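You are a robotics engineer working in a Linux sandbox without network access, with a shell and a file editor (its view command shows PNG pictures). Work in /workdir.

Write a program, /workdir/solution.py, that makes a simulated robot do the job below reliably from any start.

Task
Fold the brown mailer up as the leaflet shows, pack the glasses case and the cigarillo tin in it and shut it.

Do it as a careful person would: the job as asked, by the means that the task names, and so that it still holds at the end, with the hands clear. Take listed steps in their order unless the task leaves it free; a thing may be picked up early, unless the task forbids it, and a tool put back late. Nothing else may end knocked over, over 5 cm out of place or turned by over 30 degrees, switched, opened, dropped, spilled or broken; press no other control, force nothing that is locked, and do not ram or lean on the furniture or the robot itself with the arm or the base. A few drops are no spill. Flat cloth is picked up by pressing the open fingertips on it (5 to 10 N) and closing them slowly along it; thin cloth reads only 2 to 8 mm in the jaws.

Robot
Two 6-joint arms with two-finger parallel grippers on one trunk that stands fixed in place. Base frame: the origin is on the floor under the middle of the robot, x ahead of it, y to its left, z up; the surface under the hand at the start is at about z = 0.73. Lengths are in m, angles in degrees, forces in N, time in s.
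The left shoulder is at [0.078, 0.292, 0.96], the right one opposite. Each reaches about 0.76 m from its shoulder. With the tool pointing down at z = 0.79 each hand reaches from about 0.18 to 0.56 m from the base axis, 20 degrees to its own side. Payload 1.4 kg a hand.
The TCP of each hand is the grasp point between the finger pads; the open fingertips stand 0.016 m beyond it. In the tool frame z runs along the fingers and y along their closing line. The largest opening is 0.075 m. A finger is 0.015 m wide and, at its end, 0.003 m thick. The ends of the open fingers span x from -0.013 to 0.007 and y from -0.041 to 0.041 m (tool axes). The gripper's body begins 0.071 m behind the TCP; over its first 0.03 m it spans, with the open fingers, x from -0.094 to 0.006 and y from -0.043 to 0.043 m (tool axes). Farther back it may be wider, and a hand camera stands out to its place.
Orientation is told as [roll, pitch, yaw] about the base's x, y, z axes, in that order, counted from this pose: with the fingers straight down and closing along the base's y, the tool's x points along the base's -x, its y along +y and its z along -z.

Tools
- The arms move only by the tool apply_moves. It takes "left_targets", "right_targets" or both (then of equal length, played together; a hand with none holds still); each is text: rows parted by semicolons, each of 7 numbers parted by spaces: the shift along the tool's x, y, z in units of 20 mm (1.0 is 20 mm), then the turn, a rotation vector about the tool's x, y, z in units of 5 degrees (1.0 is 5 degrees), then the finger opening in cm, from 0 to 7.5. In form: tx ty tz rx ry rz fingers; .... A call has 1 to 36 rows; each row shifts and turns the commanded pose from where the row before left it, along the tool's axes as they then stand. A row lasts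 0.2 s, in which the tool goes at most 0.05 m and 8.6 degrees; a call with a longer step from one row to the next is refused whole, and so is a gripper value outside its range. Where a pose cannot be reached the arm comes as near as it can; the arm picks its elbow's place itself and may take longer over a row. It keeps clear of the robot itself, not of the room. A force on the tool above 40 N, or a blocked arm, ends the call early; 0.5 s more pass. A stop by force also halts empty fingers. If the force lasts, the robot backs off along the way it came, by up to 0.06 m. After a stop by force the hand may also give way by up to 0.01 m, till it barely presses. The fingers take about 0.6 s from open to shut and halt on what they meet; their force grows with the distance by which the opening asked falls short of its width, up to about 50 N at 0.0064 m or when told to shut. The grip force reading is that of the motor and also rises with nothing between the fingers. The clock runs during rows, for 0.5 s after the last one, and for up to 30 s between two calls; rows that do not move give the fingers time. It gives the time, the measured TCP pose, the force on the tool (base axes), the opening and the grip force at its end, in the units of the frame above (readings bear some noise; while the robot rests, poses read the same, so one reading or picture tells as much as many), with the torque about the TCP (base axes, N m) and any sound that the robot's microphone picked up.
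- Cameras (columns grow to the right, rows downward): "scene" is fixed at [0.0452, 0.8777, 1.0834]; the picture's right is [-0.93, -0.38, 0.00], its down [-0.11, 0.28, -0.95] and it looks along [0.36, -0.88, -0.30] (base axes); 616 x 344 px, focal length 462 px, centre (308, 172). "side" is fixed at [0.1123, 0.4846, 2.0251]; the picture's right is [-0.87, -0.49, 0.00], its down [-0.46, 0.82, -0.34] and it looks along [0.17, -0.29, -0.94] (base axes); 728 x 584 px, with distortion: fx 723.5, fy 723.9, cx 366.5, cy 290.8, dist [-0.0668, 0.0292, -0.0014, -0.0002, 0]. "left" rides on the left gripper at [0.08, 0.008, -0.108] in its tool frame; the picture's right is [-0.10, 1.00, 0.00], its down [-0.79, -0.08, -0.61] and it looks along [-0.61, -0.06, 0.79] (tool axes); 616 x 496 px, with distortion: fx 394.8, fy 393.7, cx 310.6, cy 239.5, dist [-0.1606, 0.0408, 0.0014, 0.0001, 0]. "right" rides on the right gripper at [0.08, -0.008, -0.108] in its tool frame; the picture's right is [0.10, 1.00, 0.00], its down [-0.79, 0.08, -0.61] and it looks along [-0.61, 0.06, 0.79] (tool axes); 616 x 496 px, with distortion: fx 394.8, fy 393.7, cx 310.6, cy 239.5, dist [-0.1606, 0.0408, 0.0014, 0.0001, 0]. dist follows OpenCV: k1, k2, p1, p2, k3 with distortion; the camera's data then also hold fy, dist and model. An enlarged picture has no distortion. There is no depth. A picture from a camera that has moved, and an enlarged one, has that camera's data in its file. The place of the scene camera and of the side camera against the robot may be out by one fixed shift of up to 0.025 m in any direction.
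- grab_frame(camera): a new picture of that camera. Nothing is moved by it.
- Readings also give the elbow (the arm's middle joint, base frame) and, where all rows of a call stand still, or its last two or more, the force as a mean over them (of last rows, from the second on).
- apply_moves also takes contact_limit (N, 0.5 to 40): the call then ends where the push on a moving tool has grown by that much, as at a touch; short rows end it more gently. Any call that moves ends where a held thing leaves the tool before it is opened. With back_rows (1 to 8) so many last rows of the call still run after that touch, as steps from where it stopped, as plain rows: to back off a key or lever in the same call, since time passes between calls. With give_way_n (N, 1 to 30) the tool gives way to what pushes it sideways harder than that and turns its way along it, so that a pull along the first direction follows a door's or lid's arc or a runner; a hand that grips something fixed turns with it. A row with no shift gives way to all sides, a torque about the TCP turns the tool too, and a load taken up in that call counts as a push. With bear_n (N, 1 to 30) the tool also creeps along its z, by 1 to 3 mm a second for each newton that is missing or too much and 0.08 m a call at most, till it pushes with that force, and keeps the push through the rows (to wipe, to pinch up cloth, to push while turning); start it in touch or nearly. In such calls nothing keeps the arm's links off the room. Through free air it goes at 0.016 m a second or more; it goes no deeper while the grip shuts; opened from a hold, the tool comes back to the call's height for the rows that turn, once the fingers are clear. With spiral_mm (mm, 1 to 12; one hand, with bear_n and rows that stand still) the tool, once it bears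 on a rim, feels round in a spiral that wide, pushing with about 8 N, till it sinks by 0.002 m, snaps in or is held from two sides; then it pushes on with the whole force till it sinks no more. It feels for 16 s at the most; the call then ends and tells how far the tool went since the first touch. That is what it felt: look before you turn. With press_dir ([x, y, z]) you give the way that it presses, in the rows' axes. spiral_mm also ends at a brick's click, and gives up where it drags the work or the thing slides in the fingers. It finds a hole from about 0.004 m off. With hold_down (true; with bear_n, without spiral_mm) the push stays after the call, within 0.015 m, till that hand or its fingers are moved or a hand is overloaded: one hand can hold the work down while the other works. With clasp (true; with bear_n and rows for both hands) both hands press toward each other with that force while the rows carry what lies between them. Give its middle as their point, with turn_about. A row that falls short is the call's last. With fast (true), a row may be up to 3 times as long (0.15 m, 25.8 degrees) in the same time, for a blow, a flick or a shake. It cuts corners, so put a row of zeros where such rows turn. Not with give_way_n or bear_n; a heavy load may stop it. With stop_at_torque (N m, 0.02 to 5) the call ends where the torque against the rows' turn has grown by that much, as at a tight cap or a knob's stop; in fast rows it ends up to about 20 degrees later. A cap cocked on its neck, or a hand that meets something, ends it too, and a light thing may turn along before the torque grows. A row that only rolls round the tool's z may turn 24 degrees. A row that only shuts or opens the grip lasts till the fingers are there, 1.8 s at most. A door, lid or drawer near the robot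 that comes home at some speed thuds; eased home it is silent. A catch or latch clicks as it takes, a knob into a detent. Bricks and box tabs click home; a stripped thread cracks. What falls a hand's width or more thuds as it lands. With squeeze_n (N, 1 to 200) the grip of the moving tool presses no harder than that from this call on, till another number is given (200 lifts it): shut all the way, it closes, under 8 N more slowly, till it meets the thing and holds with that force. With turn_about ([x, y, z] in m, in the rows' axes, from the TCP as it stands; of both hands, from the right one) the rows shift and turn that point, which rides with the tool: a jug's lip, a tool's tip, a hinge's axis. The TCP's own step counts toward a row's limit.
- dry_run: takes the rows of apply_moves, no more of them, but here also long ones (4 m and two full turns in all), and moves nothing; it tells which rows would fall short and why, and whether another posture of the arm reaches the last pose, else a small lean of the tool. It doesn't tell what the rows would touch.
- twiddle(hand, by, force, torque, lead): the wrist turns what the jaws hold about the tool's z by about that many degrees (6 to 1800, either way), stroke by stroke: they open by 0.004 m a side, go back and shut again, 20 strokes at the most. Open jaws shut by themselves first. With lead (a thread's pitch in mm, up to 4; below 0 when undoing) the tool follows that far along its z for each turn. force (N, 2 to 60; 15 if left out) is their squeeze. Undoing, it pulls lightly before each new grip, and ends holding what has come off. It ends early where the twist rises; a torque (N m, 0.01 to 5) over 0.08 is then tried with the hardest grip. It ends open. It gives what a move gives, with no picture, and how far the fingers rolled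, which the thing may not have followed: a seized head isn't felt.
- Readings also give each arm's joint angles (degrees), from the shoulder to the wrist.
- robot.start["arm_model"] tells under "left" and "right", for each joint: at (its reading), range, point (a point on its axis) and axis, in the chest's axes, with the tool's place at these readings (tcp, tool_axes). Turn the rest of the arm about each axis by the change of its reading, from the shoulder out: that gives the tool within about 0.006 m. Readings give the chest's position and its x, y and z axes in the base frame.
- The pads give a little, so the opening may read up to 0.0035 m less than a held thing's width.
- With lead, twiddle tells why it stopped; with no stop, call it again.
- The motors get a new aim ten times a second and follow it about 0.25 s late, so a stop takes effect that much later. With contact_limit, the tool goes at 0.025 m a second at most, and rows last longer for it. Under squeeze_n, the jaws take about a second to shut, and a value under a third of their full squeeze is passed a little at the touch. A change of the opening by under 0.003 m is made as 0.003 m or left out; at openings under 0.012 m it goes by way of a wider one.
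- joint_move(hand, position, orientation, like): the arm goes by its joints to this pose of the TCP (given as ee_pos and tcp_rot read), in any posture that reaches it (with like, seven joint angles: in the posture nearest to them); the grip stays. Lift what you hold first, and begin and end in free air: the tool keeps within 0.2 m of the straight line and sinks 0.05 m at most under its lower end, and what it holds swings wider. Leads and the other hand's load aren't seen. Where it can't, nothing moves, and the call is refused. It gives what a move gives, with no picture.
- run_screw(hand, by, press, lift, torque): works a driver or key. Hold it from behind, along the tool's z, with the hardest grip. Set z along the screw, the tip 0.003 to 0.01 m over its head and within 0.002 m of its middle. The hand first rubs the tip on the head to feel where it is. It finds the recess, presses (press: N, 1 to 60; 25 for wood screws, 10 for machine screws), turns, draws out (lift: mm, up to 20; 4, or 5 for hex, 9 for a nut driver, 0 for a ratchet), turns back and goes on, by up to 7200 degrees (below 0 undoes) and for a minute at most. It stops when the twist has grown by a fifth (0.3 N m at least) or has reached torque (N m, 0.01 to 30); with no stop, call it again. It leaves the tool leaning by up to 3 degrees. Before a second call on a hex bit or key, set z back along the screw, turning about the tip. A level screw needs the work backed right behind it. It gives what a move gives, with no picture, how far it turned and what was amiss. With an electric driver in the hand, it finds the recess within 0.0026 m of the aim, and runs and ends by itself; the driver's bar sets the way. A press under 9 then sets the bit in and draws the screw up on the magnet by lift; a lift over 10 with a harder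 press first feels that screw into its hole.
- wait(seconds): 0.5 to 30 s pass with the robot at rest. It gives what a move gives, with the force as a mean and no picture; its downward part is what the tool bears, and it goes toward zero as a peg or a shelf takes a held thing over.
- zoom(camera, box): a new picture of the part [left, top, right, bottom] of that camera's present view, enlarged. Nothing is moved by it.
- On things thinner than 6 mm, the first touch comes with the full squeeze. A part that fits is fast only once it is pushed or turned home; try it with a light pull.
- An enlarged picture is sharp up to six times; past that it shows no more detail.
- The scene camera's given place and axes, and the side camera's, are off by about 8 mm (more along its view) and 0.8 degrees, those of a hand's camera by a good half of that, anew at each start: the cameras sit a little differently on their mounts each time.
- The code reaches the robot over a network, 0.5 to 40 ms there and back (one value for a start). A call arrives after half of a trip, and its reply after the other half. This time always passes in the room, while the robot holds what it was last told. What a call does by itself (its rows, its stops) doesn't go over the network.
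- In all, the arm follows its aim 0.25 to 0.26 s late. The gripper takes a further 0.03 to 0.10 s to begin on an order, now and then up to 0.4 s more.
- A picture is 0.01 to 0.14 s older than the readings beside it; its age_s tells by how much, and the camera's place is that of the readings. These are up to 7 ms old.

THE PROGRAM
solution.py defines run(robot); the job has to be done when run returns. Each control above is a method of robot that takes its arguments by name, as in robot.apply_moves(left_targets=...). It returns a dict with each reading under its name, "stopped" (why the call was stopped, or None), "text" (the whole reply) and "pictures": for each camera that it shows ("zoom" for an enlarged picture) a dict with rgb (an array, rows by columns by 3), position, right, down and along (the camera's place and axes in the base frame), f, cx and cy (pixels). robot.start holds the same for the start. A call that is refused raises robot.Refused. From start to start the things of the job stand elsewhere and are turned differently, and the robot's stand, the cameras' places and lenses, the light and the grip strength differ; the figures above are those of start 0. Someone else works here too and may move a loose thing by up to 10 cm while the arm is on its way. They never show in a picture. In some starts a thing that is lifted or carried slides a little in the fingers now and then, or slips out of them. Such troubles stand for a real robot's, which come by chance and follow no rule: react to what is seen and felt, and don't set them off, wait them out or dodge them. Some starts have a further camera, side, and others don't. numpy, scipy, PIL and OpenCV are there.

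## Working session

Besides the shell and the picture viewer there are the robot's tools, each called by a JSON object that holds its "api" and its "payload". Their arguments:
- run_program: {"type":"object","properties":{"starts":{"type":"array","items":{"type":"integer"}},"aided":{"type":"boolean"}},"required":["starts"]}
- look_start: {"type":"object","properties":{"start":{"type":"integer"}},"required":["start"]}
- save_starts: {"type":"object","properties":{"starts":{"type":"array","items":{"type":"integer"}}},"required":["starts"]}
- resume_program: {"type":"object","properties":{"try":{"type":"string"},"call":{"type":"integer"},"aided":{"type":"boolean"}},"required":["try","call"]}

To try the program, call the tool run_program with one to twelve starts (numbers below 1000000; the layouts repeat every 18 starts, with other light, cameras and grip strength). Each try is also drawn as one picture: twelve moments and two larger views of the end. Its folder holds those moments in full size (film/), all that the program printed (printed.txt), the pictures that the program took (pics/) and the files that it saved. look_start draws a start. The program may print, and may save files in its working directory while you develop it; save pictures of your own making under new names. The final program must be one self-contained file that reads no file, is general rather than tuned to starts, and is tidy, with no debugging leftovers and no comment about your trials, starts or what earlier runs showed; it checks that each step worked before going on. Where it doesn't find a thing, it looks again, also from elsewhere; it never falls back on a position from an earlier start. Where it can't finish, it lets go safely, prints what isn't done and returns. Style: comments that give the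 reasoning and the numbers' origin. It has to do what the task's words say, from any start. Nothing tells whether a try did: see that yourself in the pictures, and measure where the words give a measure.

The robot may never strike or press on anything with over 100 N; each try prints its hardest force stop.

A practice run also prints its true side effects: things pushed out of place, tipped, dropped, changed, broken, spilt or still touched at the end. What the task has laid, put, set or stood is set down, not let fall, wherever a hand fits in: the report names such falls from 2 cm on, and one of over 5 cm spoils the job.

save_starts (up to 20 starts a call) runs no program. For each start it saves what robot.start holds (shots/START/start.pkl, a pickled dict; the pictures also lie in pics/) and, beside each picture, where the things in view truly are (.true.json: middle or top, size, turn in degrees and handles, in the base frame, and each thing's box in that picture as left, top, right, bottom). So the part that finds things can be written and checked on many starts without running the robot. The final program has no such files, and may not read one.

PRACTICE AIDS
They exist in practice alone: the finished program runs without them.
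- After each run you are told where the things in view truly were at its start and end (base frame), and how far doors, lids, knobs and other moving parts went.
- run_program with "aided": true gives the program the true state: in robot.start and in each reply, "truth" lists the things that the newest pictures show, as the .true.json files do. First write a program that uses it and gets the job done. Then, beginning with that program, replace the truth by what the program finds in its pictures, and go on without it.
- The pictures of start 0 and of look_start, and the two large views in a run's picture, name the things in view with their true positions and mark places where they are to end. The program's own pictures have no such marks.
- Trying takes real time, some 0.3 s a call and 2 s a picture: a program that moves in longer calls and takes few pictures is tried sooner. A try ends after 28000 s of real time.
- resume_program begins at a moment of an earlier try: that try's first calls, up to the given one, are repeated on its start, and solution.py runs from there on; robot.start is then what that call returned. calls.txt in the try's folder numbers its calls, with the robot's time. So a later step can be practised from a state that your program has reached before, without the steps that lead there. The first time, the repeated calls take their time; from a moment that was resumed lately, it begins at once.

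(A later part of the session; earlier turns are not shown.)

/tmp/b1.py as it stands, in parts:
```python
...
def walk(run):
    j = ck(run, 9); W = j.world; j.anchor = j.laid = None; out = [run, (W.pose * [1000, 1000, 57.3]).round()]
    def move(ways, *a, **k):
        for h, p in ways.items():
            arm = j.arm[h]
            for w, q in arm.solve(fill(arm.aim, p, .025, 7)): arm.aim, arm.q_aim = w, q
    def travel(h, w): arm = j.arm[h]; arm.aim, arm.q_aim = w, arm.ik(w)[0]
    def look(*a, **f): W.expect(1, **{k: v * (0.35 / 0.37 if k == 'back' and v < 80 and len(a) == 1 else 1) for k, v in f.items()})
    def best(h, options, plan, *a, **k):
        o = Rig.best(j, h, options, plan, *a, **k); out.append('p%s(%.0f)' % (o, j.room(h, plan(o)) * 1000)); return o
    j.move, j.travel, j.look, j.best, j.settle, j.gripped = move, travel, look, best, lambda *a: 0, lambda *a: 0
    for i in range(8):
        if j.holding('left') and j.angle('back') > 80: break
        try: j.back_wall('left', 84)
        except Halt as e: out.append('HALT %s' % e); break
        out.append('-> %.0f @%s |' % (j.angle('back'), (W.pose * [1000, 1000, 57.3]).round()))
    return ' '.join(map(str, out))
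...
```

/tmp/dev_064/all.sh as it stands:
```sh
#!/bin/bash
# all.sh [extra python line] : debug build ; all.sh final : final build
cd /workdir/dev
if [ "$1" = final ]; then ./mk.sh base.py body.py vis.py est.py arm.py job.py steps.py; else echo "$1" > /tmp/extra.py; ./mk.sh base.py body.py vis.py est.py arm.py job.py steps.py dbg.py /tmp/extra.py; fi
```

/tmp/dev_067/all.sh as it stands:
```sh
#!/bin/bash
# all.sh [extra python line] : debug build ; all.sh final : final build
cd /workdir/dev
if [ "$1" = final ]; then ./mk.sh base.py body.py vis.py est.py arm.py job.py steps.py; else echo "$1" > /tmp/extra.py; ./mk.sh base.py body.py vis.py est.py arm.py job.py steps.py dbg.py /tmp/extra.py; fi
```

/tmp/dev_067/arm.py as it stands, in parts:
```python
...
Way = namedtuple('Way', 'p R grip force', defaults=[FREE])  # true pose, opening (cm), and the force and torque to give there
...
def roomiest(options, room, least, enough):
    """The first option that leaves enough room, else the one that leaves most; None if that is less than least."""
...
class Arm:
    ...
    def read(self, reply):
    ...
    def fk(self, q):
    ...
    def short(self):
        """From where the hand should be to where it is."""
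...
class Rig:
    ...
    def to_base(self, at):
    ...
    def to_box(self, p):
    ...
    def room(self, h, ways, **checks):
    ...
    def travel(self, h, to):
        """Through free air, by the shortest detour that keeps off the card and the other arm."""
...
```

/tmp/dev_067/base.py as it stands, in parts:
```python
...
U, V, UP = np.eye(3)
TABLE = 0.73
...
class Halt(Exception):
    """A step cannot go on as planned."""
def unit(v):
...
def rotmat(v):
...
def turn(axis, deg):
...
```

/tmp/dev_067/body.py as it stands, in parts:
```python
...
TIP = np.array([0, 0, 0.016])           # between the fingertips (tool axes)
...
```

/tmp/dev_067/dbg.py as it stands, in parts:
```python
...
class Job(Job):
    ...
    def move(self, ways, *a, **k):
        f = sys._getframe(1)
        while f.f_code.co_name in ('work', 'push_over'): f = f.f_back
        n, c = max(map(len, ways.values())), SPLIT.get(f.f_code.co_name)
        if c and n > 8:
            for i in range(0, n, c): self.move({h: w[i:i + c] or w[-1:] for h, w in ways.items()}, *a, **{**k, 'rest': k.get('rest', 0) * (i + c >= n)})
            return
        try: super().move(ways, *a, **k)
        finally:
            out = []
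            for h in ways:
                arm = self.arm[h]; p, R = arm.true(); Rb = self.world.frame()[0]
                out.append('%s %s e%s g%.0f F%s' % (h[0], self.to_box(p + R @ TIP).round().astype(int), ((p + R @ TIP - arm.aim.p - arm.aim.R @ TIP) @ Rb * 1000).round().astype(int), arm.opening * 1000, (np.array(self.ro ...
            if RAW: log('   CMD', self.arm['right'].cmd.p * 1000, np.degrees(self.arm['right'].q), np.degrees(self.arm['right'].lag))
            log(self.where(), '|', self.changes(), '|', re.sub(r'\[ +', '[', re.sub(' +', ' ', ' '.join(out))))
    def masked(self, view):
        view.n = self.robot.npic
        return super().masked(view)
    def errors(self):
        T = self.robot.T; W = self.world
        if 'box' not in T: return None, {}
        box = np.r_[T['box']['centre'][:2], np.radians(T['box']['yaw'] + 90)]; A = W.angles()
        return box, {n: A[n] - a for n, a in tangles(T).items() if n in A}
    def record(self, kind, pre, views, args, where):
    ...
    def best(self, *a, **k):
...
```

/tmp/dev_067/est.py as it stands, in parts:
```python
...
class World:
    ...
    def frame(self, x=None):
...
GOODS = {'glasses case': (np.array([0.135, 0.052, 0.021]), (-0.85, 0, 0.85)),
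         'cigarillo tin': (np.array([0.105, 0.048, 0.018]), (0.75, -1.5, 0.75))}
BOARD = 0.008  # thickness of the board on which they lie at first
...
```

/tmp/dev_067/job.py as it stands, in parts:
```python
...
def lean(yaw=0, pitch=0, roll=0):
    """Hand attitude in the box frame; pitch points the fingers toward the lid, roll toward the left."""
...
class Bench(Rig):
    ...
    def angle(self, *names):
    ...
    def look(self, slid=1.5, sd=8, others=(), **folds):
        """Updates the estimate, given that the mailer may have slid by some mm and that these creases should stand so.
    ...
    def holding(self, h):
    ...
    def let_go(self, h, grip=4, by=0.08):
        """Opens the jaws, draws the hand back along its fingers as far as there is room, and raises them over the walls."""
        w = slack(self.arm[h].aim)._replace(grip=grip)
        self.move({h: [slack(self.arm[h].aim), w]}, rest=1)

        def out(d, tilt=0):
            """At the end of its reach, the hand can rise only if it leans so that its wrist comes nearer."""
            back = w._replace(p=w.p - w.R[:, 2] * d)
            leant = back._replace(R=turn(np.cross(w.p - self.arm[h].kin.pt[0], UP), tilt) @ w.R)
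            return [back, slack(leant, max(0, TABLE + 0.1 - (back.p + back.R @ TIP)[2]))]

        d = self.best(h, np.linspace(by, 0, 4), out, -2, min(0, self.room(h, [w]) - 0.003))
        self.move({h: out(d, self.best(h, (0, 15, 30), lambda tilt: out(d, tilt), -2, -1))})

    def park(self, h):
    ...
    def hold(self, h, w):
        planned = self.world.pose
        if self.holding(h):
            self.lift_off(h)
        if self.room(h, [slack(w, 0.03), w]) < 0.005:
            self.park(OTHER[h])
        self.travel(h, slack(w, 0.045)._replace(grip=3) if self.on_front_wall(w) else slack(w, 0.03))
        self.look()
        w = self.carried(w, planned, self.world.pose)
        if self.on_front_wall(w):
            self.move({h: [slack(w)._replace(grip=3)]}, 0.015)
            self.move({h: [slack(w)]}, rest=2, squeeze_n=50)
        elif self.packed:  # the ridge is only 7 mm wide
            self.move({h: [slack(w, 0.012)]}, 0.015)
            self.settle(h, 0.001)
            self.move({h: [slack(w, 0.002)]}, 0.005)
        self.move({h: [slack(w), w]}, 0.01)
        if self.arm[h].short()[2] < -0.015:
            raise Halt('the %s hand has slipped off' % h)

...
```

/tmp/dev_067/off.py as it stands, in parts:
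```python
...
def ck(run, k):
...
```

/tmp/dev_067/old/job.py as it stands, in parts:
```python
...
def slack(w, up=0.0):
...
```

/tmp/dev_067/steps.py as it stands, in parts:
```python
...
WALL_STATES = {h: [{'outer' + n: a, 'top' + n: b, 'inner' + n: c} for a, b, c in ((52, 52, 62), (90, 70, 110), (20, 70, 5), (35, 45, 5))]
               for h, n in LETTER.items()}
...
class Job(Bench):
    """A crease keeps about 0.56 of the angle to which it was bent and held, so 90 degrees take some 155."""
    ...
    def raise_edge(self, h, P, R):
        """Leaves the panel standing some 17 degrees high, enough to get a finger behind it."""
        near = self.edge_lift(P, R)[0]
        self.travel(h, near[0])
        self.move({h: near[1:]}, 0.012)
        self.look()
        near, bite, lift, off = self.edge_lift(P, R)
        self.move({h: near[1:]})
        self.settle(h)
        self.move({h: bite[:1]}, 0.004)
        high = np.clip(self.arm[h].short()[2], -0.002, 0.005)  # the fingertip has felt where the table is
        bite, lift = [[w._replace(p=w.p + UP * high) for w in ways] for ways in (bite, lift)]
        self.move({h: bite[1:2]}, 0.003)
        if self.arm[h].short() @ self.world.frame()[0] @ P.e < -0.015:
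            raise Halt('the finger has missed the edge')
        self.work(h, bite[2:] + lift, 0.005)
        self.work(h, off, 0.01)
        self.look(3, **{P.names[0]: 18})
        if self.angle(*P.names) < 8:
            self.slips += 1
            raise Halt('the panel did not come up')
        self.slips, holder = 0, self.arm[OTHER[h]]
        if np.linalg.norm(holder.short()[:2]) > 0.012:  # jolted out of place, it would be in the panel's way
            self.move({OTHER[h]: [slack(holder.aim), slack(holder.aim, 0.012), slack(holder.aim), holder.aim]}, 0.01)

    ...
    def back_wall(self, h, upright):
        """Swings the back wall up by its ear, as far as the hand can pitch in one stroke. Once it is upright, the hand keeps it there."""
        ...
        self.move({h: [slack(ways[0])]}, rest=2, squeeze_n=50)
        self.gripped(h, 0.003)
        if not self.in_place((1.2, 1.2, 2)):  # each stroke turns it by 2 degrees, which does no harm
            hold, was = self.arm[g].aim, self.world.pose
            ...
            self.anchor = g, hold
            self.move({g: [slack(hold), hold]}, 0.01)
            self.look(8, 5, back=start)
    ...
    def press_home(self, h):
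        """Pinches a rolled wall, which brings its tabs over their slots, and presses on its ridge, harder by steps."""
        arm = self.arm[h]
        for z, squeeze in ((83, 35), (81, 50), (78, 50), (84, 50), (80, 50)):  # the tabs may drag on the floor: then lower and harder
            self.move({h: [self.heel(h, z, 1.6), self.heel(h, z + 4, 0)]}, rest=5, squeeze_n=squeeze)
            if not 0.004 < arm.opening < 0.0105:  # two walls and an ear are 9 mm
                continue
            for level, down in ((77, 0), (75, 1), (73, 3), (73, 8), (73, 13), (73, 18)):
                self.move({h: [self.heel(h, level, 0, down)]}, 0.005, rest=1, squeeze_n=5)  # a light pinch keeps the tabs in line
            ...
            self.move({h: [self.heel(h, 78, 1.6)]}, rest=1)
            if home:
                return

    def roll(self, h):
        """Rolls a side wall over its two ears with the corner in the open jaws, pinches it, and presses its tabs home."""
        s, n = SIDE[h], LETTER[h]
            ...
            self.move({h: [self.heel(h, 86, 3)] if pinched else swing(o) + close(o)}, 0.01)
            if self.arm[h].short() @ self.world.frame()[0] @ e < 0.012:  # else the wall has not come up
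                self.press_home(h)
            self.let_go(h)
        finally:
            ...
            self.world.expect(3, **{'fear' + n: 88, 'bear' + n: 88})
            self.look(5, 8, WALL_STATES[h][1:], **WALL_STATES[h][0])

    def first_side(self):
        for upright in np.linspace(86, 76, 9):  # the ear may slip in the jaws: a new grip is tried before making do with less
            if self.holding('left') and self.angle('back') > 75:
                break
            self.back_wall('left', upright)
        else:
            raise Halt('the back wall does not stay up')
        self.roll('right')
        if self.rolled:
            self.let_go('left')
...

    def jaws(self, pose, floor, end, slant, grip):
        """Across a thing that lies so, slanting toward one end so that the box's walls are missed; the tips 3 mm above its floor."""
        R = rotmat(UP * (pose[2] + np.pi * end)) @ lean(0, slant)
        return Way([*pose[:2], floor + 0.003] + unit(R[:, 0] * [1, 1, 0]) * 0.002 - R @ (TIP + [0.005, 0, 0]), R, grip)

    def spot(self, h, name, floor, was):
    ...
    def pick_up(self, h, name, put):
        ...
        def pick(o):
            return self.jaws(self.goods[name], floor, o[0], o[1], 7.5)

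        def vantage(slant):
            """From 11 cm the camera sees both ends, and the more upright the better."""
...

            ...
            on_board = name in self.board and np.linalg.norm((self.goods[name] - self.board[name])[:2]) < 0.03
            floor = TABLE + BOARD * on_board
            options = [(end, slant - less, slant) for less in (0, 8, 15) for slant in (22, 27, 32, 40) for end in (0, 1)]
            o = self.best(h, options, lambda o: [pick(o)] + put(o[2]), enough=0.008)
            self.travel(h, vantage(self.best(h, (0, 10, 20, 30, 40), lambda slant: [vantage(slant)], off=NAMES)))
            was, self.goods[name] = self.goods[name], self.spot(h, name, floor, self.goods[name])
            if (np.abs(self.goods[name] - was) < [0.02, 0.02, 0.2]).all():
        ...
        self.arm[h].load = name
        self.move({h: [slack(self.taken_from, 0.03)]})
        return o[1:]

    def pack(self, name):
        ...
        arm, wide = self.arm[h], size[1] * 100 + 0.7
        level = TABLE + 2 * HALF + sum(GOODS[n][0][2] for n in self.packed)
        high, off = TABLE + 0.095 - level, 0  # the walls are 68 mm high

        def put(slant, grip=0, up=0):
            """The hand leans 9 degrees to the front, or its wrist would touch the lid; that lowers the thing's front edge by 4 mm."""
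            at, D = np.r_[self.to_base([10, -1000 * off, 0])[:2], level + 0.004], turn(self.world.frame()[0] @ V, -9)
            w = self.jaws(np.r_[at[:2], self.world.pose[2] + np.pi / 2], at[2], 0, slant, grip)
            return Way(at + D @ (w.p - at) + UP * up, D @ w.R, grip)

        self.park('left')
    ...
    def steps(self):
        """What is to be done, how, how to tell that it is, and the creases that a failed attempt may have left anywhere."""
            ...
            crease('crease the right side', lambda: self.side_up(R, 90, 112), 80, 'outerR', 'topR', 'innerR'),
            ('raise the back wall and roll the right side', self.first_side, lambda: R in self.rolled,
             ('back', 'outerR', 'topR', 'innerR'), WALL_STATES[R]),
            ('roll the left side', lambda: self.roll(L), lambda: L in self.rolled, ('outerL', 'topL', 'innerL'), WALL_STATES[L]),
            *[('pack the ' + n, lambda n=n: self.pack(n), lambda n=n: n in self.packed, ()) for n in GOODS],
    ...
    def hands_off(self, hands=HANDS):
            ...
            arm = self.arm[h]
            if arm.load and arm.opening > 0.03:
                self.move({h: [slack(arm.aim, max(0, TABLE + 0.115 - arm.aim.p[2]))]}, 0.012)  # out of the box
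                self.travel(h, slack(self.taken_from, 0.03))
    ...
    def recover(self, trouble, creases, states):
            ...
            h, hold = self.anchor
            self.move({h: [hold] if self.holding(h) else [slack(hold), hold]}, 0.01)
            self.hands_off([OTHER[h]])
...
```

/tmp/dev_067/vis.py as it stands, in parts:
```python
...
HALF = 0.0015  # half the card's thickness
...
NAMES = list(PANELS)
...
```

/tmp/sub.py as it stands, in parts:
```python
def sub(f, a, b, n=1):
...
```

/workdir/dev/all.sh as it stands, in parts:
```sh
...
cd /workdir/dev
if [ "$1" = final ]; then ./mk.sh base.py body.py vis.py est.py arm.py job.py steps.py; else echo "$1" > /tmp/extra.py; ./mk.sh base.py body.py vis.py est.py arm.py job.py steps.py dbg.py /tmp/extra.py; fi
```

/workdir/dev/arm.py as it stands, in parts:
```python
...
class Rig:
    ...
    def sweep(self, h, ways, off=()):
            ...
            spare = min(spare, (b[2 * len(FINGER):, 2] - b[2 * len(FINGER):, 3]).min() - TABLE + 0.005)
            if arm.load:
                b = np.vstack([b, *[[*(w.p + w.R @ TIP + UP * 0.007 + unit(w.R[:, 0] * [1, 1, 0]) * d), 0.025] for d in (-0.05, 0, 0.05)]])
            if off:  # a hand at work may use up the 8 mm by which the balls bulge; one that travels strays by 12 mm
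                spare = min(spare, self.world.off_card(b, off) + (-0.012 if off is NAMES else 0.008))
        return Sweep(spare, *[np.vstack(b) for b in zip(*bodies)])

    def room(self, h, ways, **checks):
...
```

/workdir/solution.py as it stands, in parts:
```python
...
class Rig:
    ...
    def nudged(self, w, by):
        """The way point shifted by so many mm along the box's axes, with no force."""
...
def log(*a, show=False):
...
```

```bash
cd /workdir/dev; cat > /tmp/e7.py <<'E'
exec(open('/tmp/sub.py').read())
# 1. retreat at the end of the reach
sub('job.py', """        w = slack(self.arm[h].aim)._replace(grip=grip)
        self.move({h: [slack(self.arm[h].aim), w]}, rest=1)

        def out(d, tilt=0):
            \"\"\"At the end of its reach, the hand can rise only if it leans so that its wrist comes nearer.\"\"\"
            back = w._replace(p=w.p - w.R[:, 2] * d)
            leant = back._replace(R=turn(np.cross(w.p - self.arm[h].kin.pt[0], UP), tilt) @ w.R)
            return [back, slack(leant, max(0, TABLE + 0.1 - (back.p + back.R @ TIP)[2]))]

        d = self.best(h, np.linspace(by, 0, 4), out, -2, min(0, self.room(h, [w]) - 0.003))
        self.move({h: out(d, self.best(h, (0, 15, 30), lambda tilt: out(d, tilt), -2, -1))})
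""", """        arm = self.arm[h]
        w = slack(arm.aim)._replace(grip=grip)
        self.move({h: [slack(arm.aim), w]}, rest=1)

        def out(d):
            back = w._replace(p=w.p - w.R[:, 2] * d)
            return [back, slack(back, max(0, TABLE + 0.1 - (back.p + back.R @ TIP)[2]))]

        d = roomiest(np.linspace(by, 0, 4), lambda d: self.room(h, out(d)), -1, min(0, self.room(h, [w]) - 0.003))
        # At the end of its reach the hand cannot rise as it is, but shoulder and elbow alone can still lift it by some 7 cm.
        self.move({h: [Way(*arm.fk(arm.q_aim + [0, -1.6 * t, t, 0, 0, 0]), grip) for t in (0.04, 0.08, 0.12)] if d is None else out(d)})
""")
# 2. softer landings
sub('job.py', "        self.move({h: [slack(w), w]}, 0.01)\n        if self.arm[h].short()[2] < -0.015:",
    "        self.move({h: [slack(w), w]}, 0.005)  # any faster, the bump of landing may pass the robot's stop\n        if self.arm[h].short()[2] < -0.015:")
sub('steps.py', "self.move({g: [slack(hold), hold]}, 0.01)", "self.move({g: [slack(hold), hold]}, 0.005)")
sub('steps.py', "else [slack(hold), hold]}, 0.01)", "else [slack(hold), hold]}, 0.005)")
sub('steps.py', "slack(holder.aim), holder.aim]}, 0.01)", "slack(holder.aim), holder.aim]}, 0.005)")
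# 3. the back wall is a step of its own; a pinch that finds no wall rules that state out
sub('steps.py', """    def first_side(self):
        for upright in np.linspace(86, 76, 9):  # the ear may slip in the jaws: a new grip is tried before making do with less
            if self.holding('left') and self.angle('back') > 75:
                break
            self.back_wall('left', upright)
        else:
            raise Halt('the back wall does not stay up')
        self.roll('right')
""", """    def back_is_held(self):
        return self.anchor is not None and self.anchor[0] == 'left' and self.angle('back') > 75

    def raise_back(self):
        for upright in np.linspace(86, 76, 9):  # the ear may slip in the jaws: a new grip is tried before making do with less
            if self.back_is_held():
                return
            self.back_wall('left', upright)
        raise Halt('the back wall does not stay up')

    def first_side(self):
        self.raise_back()
        self.roll('right')
""")
sub('steps.py', """            ('raise the back wall and roll the right side', self.first_side, lambda: R in self.rolled,
             ('back', 'outerR', 'topR', 'innerR'), WALL_STATES[R]),
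""", """            ('raise the back wall', self.raise_back, self.back_is_held, ('back',)),
            ('roll the right side', self.first_side, lambda: R in self.rolled, ('back', 'outerR', 'topR', 'innerR'), WALL_STATES[R]),
""")
sub('steps.py', """        \"\"\"Pinches a rolled wall, which brings its tabs over their slots, and presses on its ridge, harder by steps.\"\"\"
""", """        \"\"\"Pinches a rolled wall, which brings its tabs over their slots, and presses on its ridge, harder by steps.

        Tells whether the wall was there to be pinched.\"\"\"
""")
sub('steps.py', """            if not 0.004 < arm.opening < 0.0105:  # two walls and an ear are 9 mm
                continue
""", """            if arm.opening < 0.004:
                return False
            if arm.opening > 0.0105:  # two walls and an ear are 9 mm
                continue
""")
sub('steps.py', """            if home:
                return

""", """            if home:
                break
        return True

""")
sub('steps.py', """            if self.arm[h].short() @ self.world.frame()[0] @ e < 0.012:  # else the wall has not come up
                self.press_home(h)
""", """            down = self.arm[h].short() @ self.world.frame()[0] @ e < 0.012 and self.press_home(h)  # else the wall has not come up
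""")
sub('steps.py', """            self.look(5, 8, WALL_STATES[h][1:], **WALL_STATES[h][0])
""", """            states = [folds for folds in WALL_STATES[h] if down or sum(folds.values()) < 240]
            self.look(5, 8, states[1:], **states[0])
""")
# 4. a thing that has slipped out is sought under the hand, also in the box
sub('steps.py', """    def jaws(self, pose, floor, end, slant, grip):
        \"\"\"Across a thing that lies so, slanting toward one end so that the box's walls are missed; the tips 3 mm above its floor.\"\"\"
        R = rotmat(UP * (pose[2] + np.pi * end)) @ lean(0, slant)
        return Way([*pose[:2], floor + 0.003] + unit(R[:, 0] * [1, 1, 0]) * 0.002 - R @ (TIP + [0.005, 0, 0]), R, grip)
""", """    def in_box(self, pose):
        return (np.abs(self.to_box(np.r_[pose[:2], TABLE])[:2]) < [59, 95]).all()

    def level(self):
        \"\"\"How high the box is filled.\"\"\"
        return TABLE + 2 * HALF + sum(GOODS[n][0][2] for n in self.packed)

    def jaws(self, pose, floor, end, slant, grip):
        \"\"\"Across a thing that lies so, slanting toward one end so that the box's walls are missed; the tips 3 mm above its floor.

        In the box the hand leans 9 degrees to the front, or its wrist would touch the lid; that lowers one side by 4 mm.\"\"\"
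        R, in_box = rotmat(UP * (pose[2] + np.pi * end)) @ lean(0, slant), self.in_box(pose)
        D = turn(self.world.frame()[0] @ V, -9 * in_box)
        tcp = UP * 0.003 + unit(R[:, 0] * [1, 1, 0]) * 0.002 - R @ (TIP + [0.005, 0, 0])
        return Way([*pose[:2], floor + 0.004 * in_box] + D @ tcp, D @ R, grip)
""")
sub('steps.py', "return self.jaws(self.goods[name], floor, o[0], o[1], 7.5)", "return self.jaws(self.goods[name], floor, o[0], o[1], GOODS[name][0][1] * 100 + 1.4 if in_box else 7.5)")
sub('steps.py', """            floor = TABLE + BOARD * on_board
""", """            in_box = self.in_box(self.goods[name])  # having slipped from the jaws there
            floor = self.level() if in_box else TABLE + BOARD * on_board
""")
sub('steps.py', """            self.travel(h, vantage(self.best(h, (0, 10, 20, 30, 40), lambda slant: [vantage(slant)], off=NAMES)))
""", """            self.travel(h, put(o[2])[0] if in_box else vantage(self.best(h, (0, 10, 20, 30, 40), lambda k: [vantage(k)], off=NAMES)))
""")
sub('steps.py', "self.move({h: [slack(self.taken_from, 0.03)]})\n        return o[1:]", "self.move({h: [slack(self.taken_from, TABLE + 0.095 - floor if in_box else 0.03)]})\n        return o[1:]")
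sub('steps.py', """        level = TABLE + 2 * HALF + sum(GOODS[n][0][2] for n in self.packed)
        high, off = TABLE + 0.095 - level, 0  # the walls are 68 mm high

        def put(slant, grip=0, up=0):
            \"\"\"The hand leans 9 degrees to the front, or its wrist would touch the lid; that lowers the thing's front edge by 4 mm.\"\"\"
            at, D = np.r_[self.to_base([10, -1000 * off, 0])[:2], level + 0.004], turn(self.world.frame()[0] @ V, -9)
            w = self.jaws(np.r_[at[:2], self.world.pose[2] + np.pi / 2], at[2], 0, slant, grip)
            return Way(at + D @ (w.p - at) + UP * up, D @ w.R, grip)
""", """        high, off = TABLE + 0.095 - self.level(), 0  # the walls are 68 mm high

        def put(slant, grip=0, up=0):
            pose = np.r_[self.to_base([10, -1000 * off, 0])[:2], self.world.pose[2] + np.pi / 2]
            return self.jaws(pose, self.level() + up, 0, slant, grip)
""")
sub('steps.py', """            if arm.load and arm.opening > 0.03:
""", """            if arm.load:
                self.move({h: [arm.aim._replace(grip=0)]}, rest=4)  # a stop may have halted empty jaws half open
            if arm.load and arm.opening < 0.03:  # it has slipped out, and lies about under the hand
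                self.goods[arm.load] = np.r_[arm.aim.p[:2], np.arctan2(-arm.aim.R[0, 1], arm.aim.R[1, 1])]
            elif arm.load:
""")
E
python3 /tmp/e7.py; sed -n '60,142p' dbg.py; sed -n '/def inside/,/^$/p' steps.py
```

```text
            if RAW: log('   CMD', self.arm['right'].cmd.p * 1000, np.degrees(self.arm['right'].q), np.degrees(self.arm['right'].lag))
            log(self.where(), '|', self.changes(), '|', re.sub(r'\[ +', '[', re.sub(' +', ' ', ' '.join(out))))
    def masked(self, view):
        view.n = self.robot.npic
        return super().masked(view)
    def errors(self):
        T = self.robot.T; W = self.world
        if 'box' not in T: return None, {}
        box = np.r_[T['box']['centre'][:2], np.radians(T['box']['yaw'] + 90)]; A = W.angles()
        return box, {n: A[n] - a for n, a in tangles(T).items() if n in A}
    def record(self, kind, pre, views, args, where):
        W = self.world; box, E = self.errors()
        slim = [{k: cv2.imencode('.png', a)[1] if k == 'hidden' else a for k, a in vars(v).items() if k not in ('rgb', 'warm', 'light')} for v in views]
        pickle.dump(dict(kind=kind, where=where, pre=pre, post=(W.x.copy(), W.P.copy()), views=slim, args=args, box=box, folds=tangles(self.robot.T)), open('looks.pkl', 'ab'))
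        if box is None: return log(where, kind, 'm%.2f' % W.match(views), W.pose * [1000, 1000, 57.3], ' '.join('%s=%.0f' % x for x in W.angles().items() if abs(x[1]) > 2))
        d = (W.pose - box) * [1000, 1000, 57.3]; bad = {}
        for n in 'LR':
            if 'top' + n in E and 'inner' + n in E: E['top' + n] += E.pop('inner' + n)
        E = {n: e for n, e in E.items() if W.loose[HINGES.index(n)]}; bad = [n for n, e in E.items() if abs(e) > 9]
        log(where, kind.upper(), 'm%.2f' % W.match(views), 'box', d, ' '.join('%s%+.0f' % x for x in E.items() if abs(x[1]) > 2.5), 'FIXED' * bool(FIX and bad))
        if FIX:
            for n in bad:
                for m in [n] + ['inner' + n[-1]] * (n[:3] == 'top'): W.reset(W.hinge(m), np.radians(tangles(self.robot.T)[m]), 0.03)
    def close_up(self):
        v = super().close_up(); self.seen.append(v); return v
    seen = []
    def view(self, name):
        v = super().view(name); self.seen.append(v); return v
    def look(self, slid=1.5, sd=8, others=(), **folds):
        W = self.world; pre = W.x.copy(), W.P.copy(), list(W.doubted); self.seen = []; t = time.process_time()
        try: return super().look(slid, sd, others, **folds)
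        finally: self.record('look', pre, self.seen, (slid, sd, folds, others), self.where() + ' %.1fs' % (time.process_time() - t)); self.seen = []
    def calibrate(self):
        W = self.world; pre = W.x.copy(), W.P.copy(), list(W.doubted); self.seen = []
        pickle.dump({h: vars(k) for h, k in W.kin.items()}, open('kin.pkl', 'wb'))
        try: super().calibrate()
        finally: self.record('calib', pre, self.seen, (), self.where()); self.seen = []
        log('arms', *[np.degrees(W.x[W.at[h]][:6]) for h in HANDS], *[W.x[W.at[h + ' cam'][:3]] * 1000 for h in HANDS], {n: p * [1000, 1000, 57.3] for n, p in self.goods.items()})
    def hold(self, h, w):
        log('   hold', h, self.to_box(w.p + w.R @ TIP).round(), Rotation.from_matrix(self.world.frame()[0].T @ w.R @ R0.T).as_euler('xyz', degrees=True).round()); super().hold(h, w)
    def pair(self, *a, **k):
        o = super().pair(*a, **k); log('   option', o); return o
    def drag(self):
        log('   place', self.place * [1000, 1000, 57.3]); super().drag()
    def best(self, *a, **k):
        o = super().best(*a, **k); log('   best', o); return o
    def recover(self, trouble, *a):
        log('%5.1f #%d TROUBLE' % (self.robot.last['time_s'], self.robot.n), str(trouble)[:90], show=True); super().recover(trouble, *a)
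    def attempt(self, what, *a):
        log('--', self.k, what, '#%d' % self.robot.n)
        try: super().attempt(what, *a)
        except Halt: raise
        except Exception:
            log(traceback.format_exc()); print('ERROR'); raise Halt('error')
        self.k += 1; r, self.robot, self.seen = self.robot, None, []
        pickle.dump(dict(n=r.n, T=r.T, world={k: v for k, v in vars(self.world).items() if k != 'kin'}, kin={h: vars(k) for h, k in self.world.kin.items()}, scene=vars(self.scene),
                         arm={h: {k: tuple(v) if k in ('aim', 'cmd') else v for k, v in vars(a).items() if k not in ('world', 'kin')} for h, a in self.arm.items()},
                         extra={k: v for k, v in vars(self).items() if k not in ('robot', 'world', 'arm', 'scene', 'taken_from', 'anchor')}), open('s%d.pkl' % self.k, 'wb'))
        self.robot = r
def load(robot, path):
    d = pickle.load(open(path, 'rb'))
    def make(cls, v): o = object.__new__(cls); vars(o).update(v); return o
    j = make(Job, d['extra']); j.robot = Counted(robot, d['n']); j.taken_from = j.anchor = None; vars(j).setdefault('slips', 0); vars(j).setdefault('closed', False); j.robot.T = d['T']; j.scene = make(View, d['scene'])
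    j.world = make(World, d['world']); j.world.kin = {h: make(Kin, d['kin'][h]) for h in HANDS}; j.arm = {}; vars(j.world).setdefault('loose', np.ones(16, bool))
    for h in HANDS:
        a = j.arm[h] = make(Arm, d['arm'][h]); a.aim, a.cmd, a.world, a.kin = Way(*a.aim), Way(*a.cmd), j.world, j.world.kin[h]; vars(a).setdefault('load', None)
    pickle.dump(d['kin'], open('kin.pkl', 'wb'))
    return j
RESUME, LAST = None, 99
def run(robot):
    job = load(robot, RESUME) if RESUME else Job(robot)
    todo = job.steps()[job.k:LAST]
    try:
        while todo:
            job.attempt(*todo[0]); todo.pop(0)
    except Halt as why:
        log('Not done: %s (%s).' % (todo[0][0], why), show=True)
    try:
        job.hands_off()
        for h in HANDS: job.park(h)
    except (Halt, robot.Refused) as why:
        log('The hands could not be parked (%s).' % why, show=True)
    log('END %.0f s' % job.robot.last['time_s'], show=True)
    def inside(self, name, views):
        """Whether some view shows 15 square cm of that thing's colour through the box's mouth."""
        for view in views:
            Rc, eye, _ = self.world.camera(view, self.world.x)
            mouth = np.array([self.to_base([u, v, 68]) for u, v in ((-59, -92), (59, -92), (59, 92), (-59, 92))])
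            C = (mouth - eye) @ Rc
            if C[:, 2].min() > 0.02:
                shown = cv2.fillConvexPoly(np.zeros_like(view.hidden), view.pix(C).astype(np.int32), 1) & coloured(view, name)
                if shown.sum() * (C[:, 2].mean() / view.f[0]) ** 2 > 0.0015 * 0.5:
                    return True
        return False
```

```bash
cd /workdir/dev; cat > /tmp/e8.py <<'E'
exec(open('/tmp/sub.py').read())
sub('steps.py', "shows 15 square cm", "shows 7.5 square cm")
sub('steps.py', "> 0.0015 * 0.5:", "> 0.00075:")
E
python3 /tmp/e8.py
cat > /tmp/drop.py <<'E'
FIX=False
DROPPED=[]; _ij=Job.in_jaws
def in_jaws(self,h,name,slant):
    if name not in DROPPED:
        DROPPED.append(name); a=self.arm[h]; rng=np.random.default_rng(int(self.robot.last['time_s']*10))
        by=[rng.uniform(-12,0),rng.uniform(-20,5),0]; log('   TEST DROP',name,np.round(by))
        self.move({h:[self.nudged(a.aim,by)]})
        self.move({h:[a.aim._replace(grip=6.0)]},rest=2); raise Halt('test drop')
    return _ij(self,h,name,slant)
Job.in_jaws=in_jaws
E
./all.sh "$(cat /tmp/drop.py)"; python3 -c "import ast;ast.parse(open('/workdir/solution.py').read())"
sed -i "s/if j.holding('left') and j.angle('back') > 80: break/if j.back_is_held(): break/" /tmp/b1.py; python3 /tmp/b1.py | tail -2
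cat > /tmp/g2.py <<'E'
exec(open('/workdir/dev/off.py').read())
j = ck('067_start110', 12); h='right'; name='cigarillo tin'
pose=np.r_[j.to_base([10,0,0])[:2], j.world.pose[2]+np.pi/2]
w=j.jaws(pose,j.level()+0.05,0,22,0); print(j.to_box(w.p), np.degrees(pose[2]), np.degrees(np.arctan2(-w.R[0,1],w.R[1,1])), j.in_box(pose), j.in_box(j.goods[name]))
at,D=np.r_[pose[:2],j.level()+.004],turn(j.world.frame()[0]@V,-9); R=rotmat(UP*pose[2])@lean(0,22)
p=np.r_[pose[:2],at[2]+.003]+unit(R[:,0]*[1,1,0])*.002-R@(TIP+[.005,0,0]); print(j.to_box(at+D@(p-at)+UP*.05))
print(j.jaws(j.goods[name],TABLE+BOARD,0,22,7.5).p, j.goods[name])
E
python3 /tmp/g2.py
```

```text
066_start98 [414. 134. -16.] -> 15 @[414. 134. -16.] | p4(36) -> 21 @[391. 165.  -2.] | p-12(9) -> 28 @[391. 165.  -2.] | p-12(12) -> 89 @[391. 165.  -2.] |
066_start99 [383. 247.  -3.] -> 21 @[383. 247.  -3.] | p-12(30) -> 28 @[380. 170.   0.] | p-20(17) -> 89 @[380. 170.   0.] |
[ 6.9 -3.4 97.5] 91.24112794067956 91.24112794067956 True False
[ 6.9 -3.4 97.5]
[ 0.5 -0.3  0.8] [ 0.5 -0.2  1.1]
```

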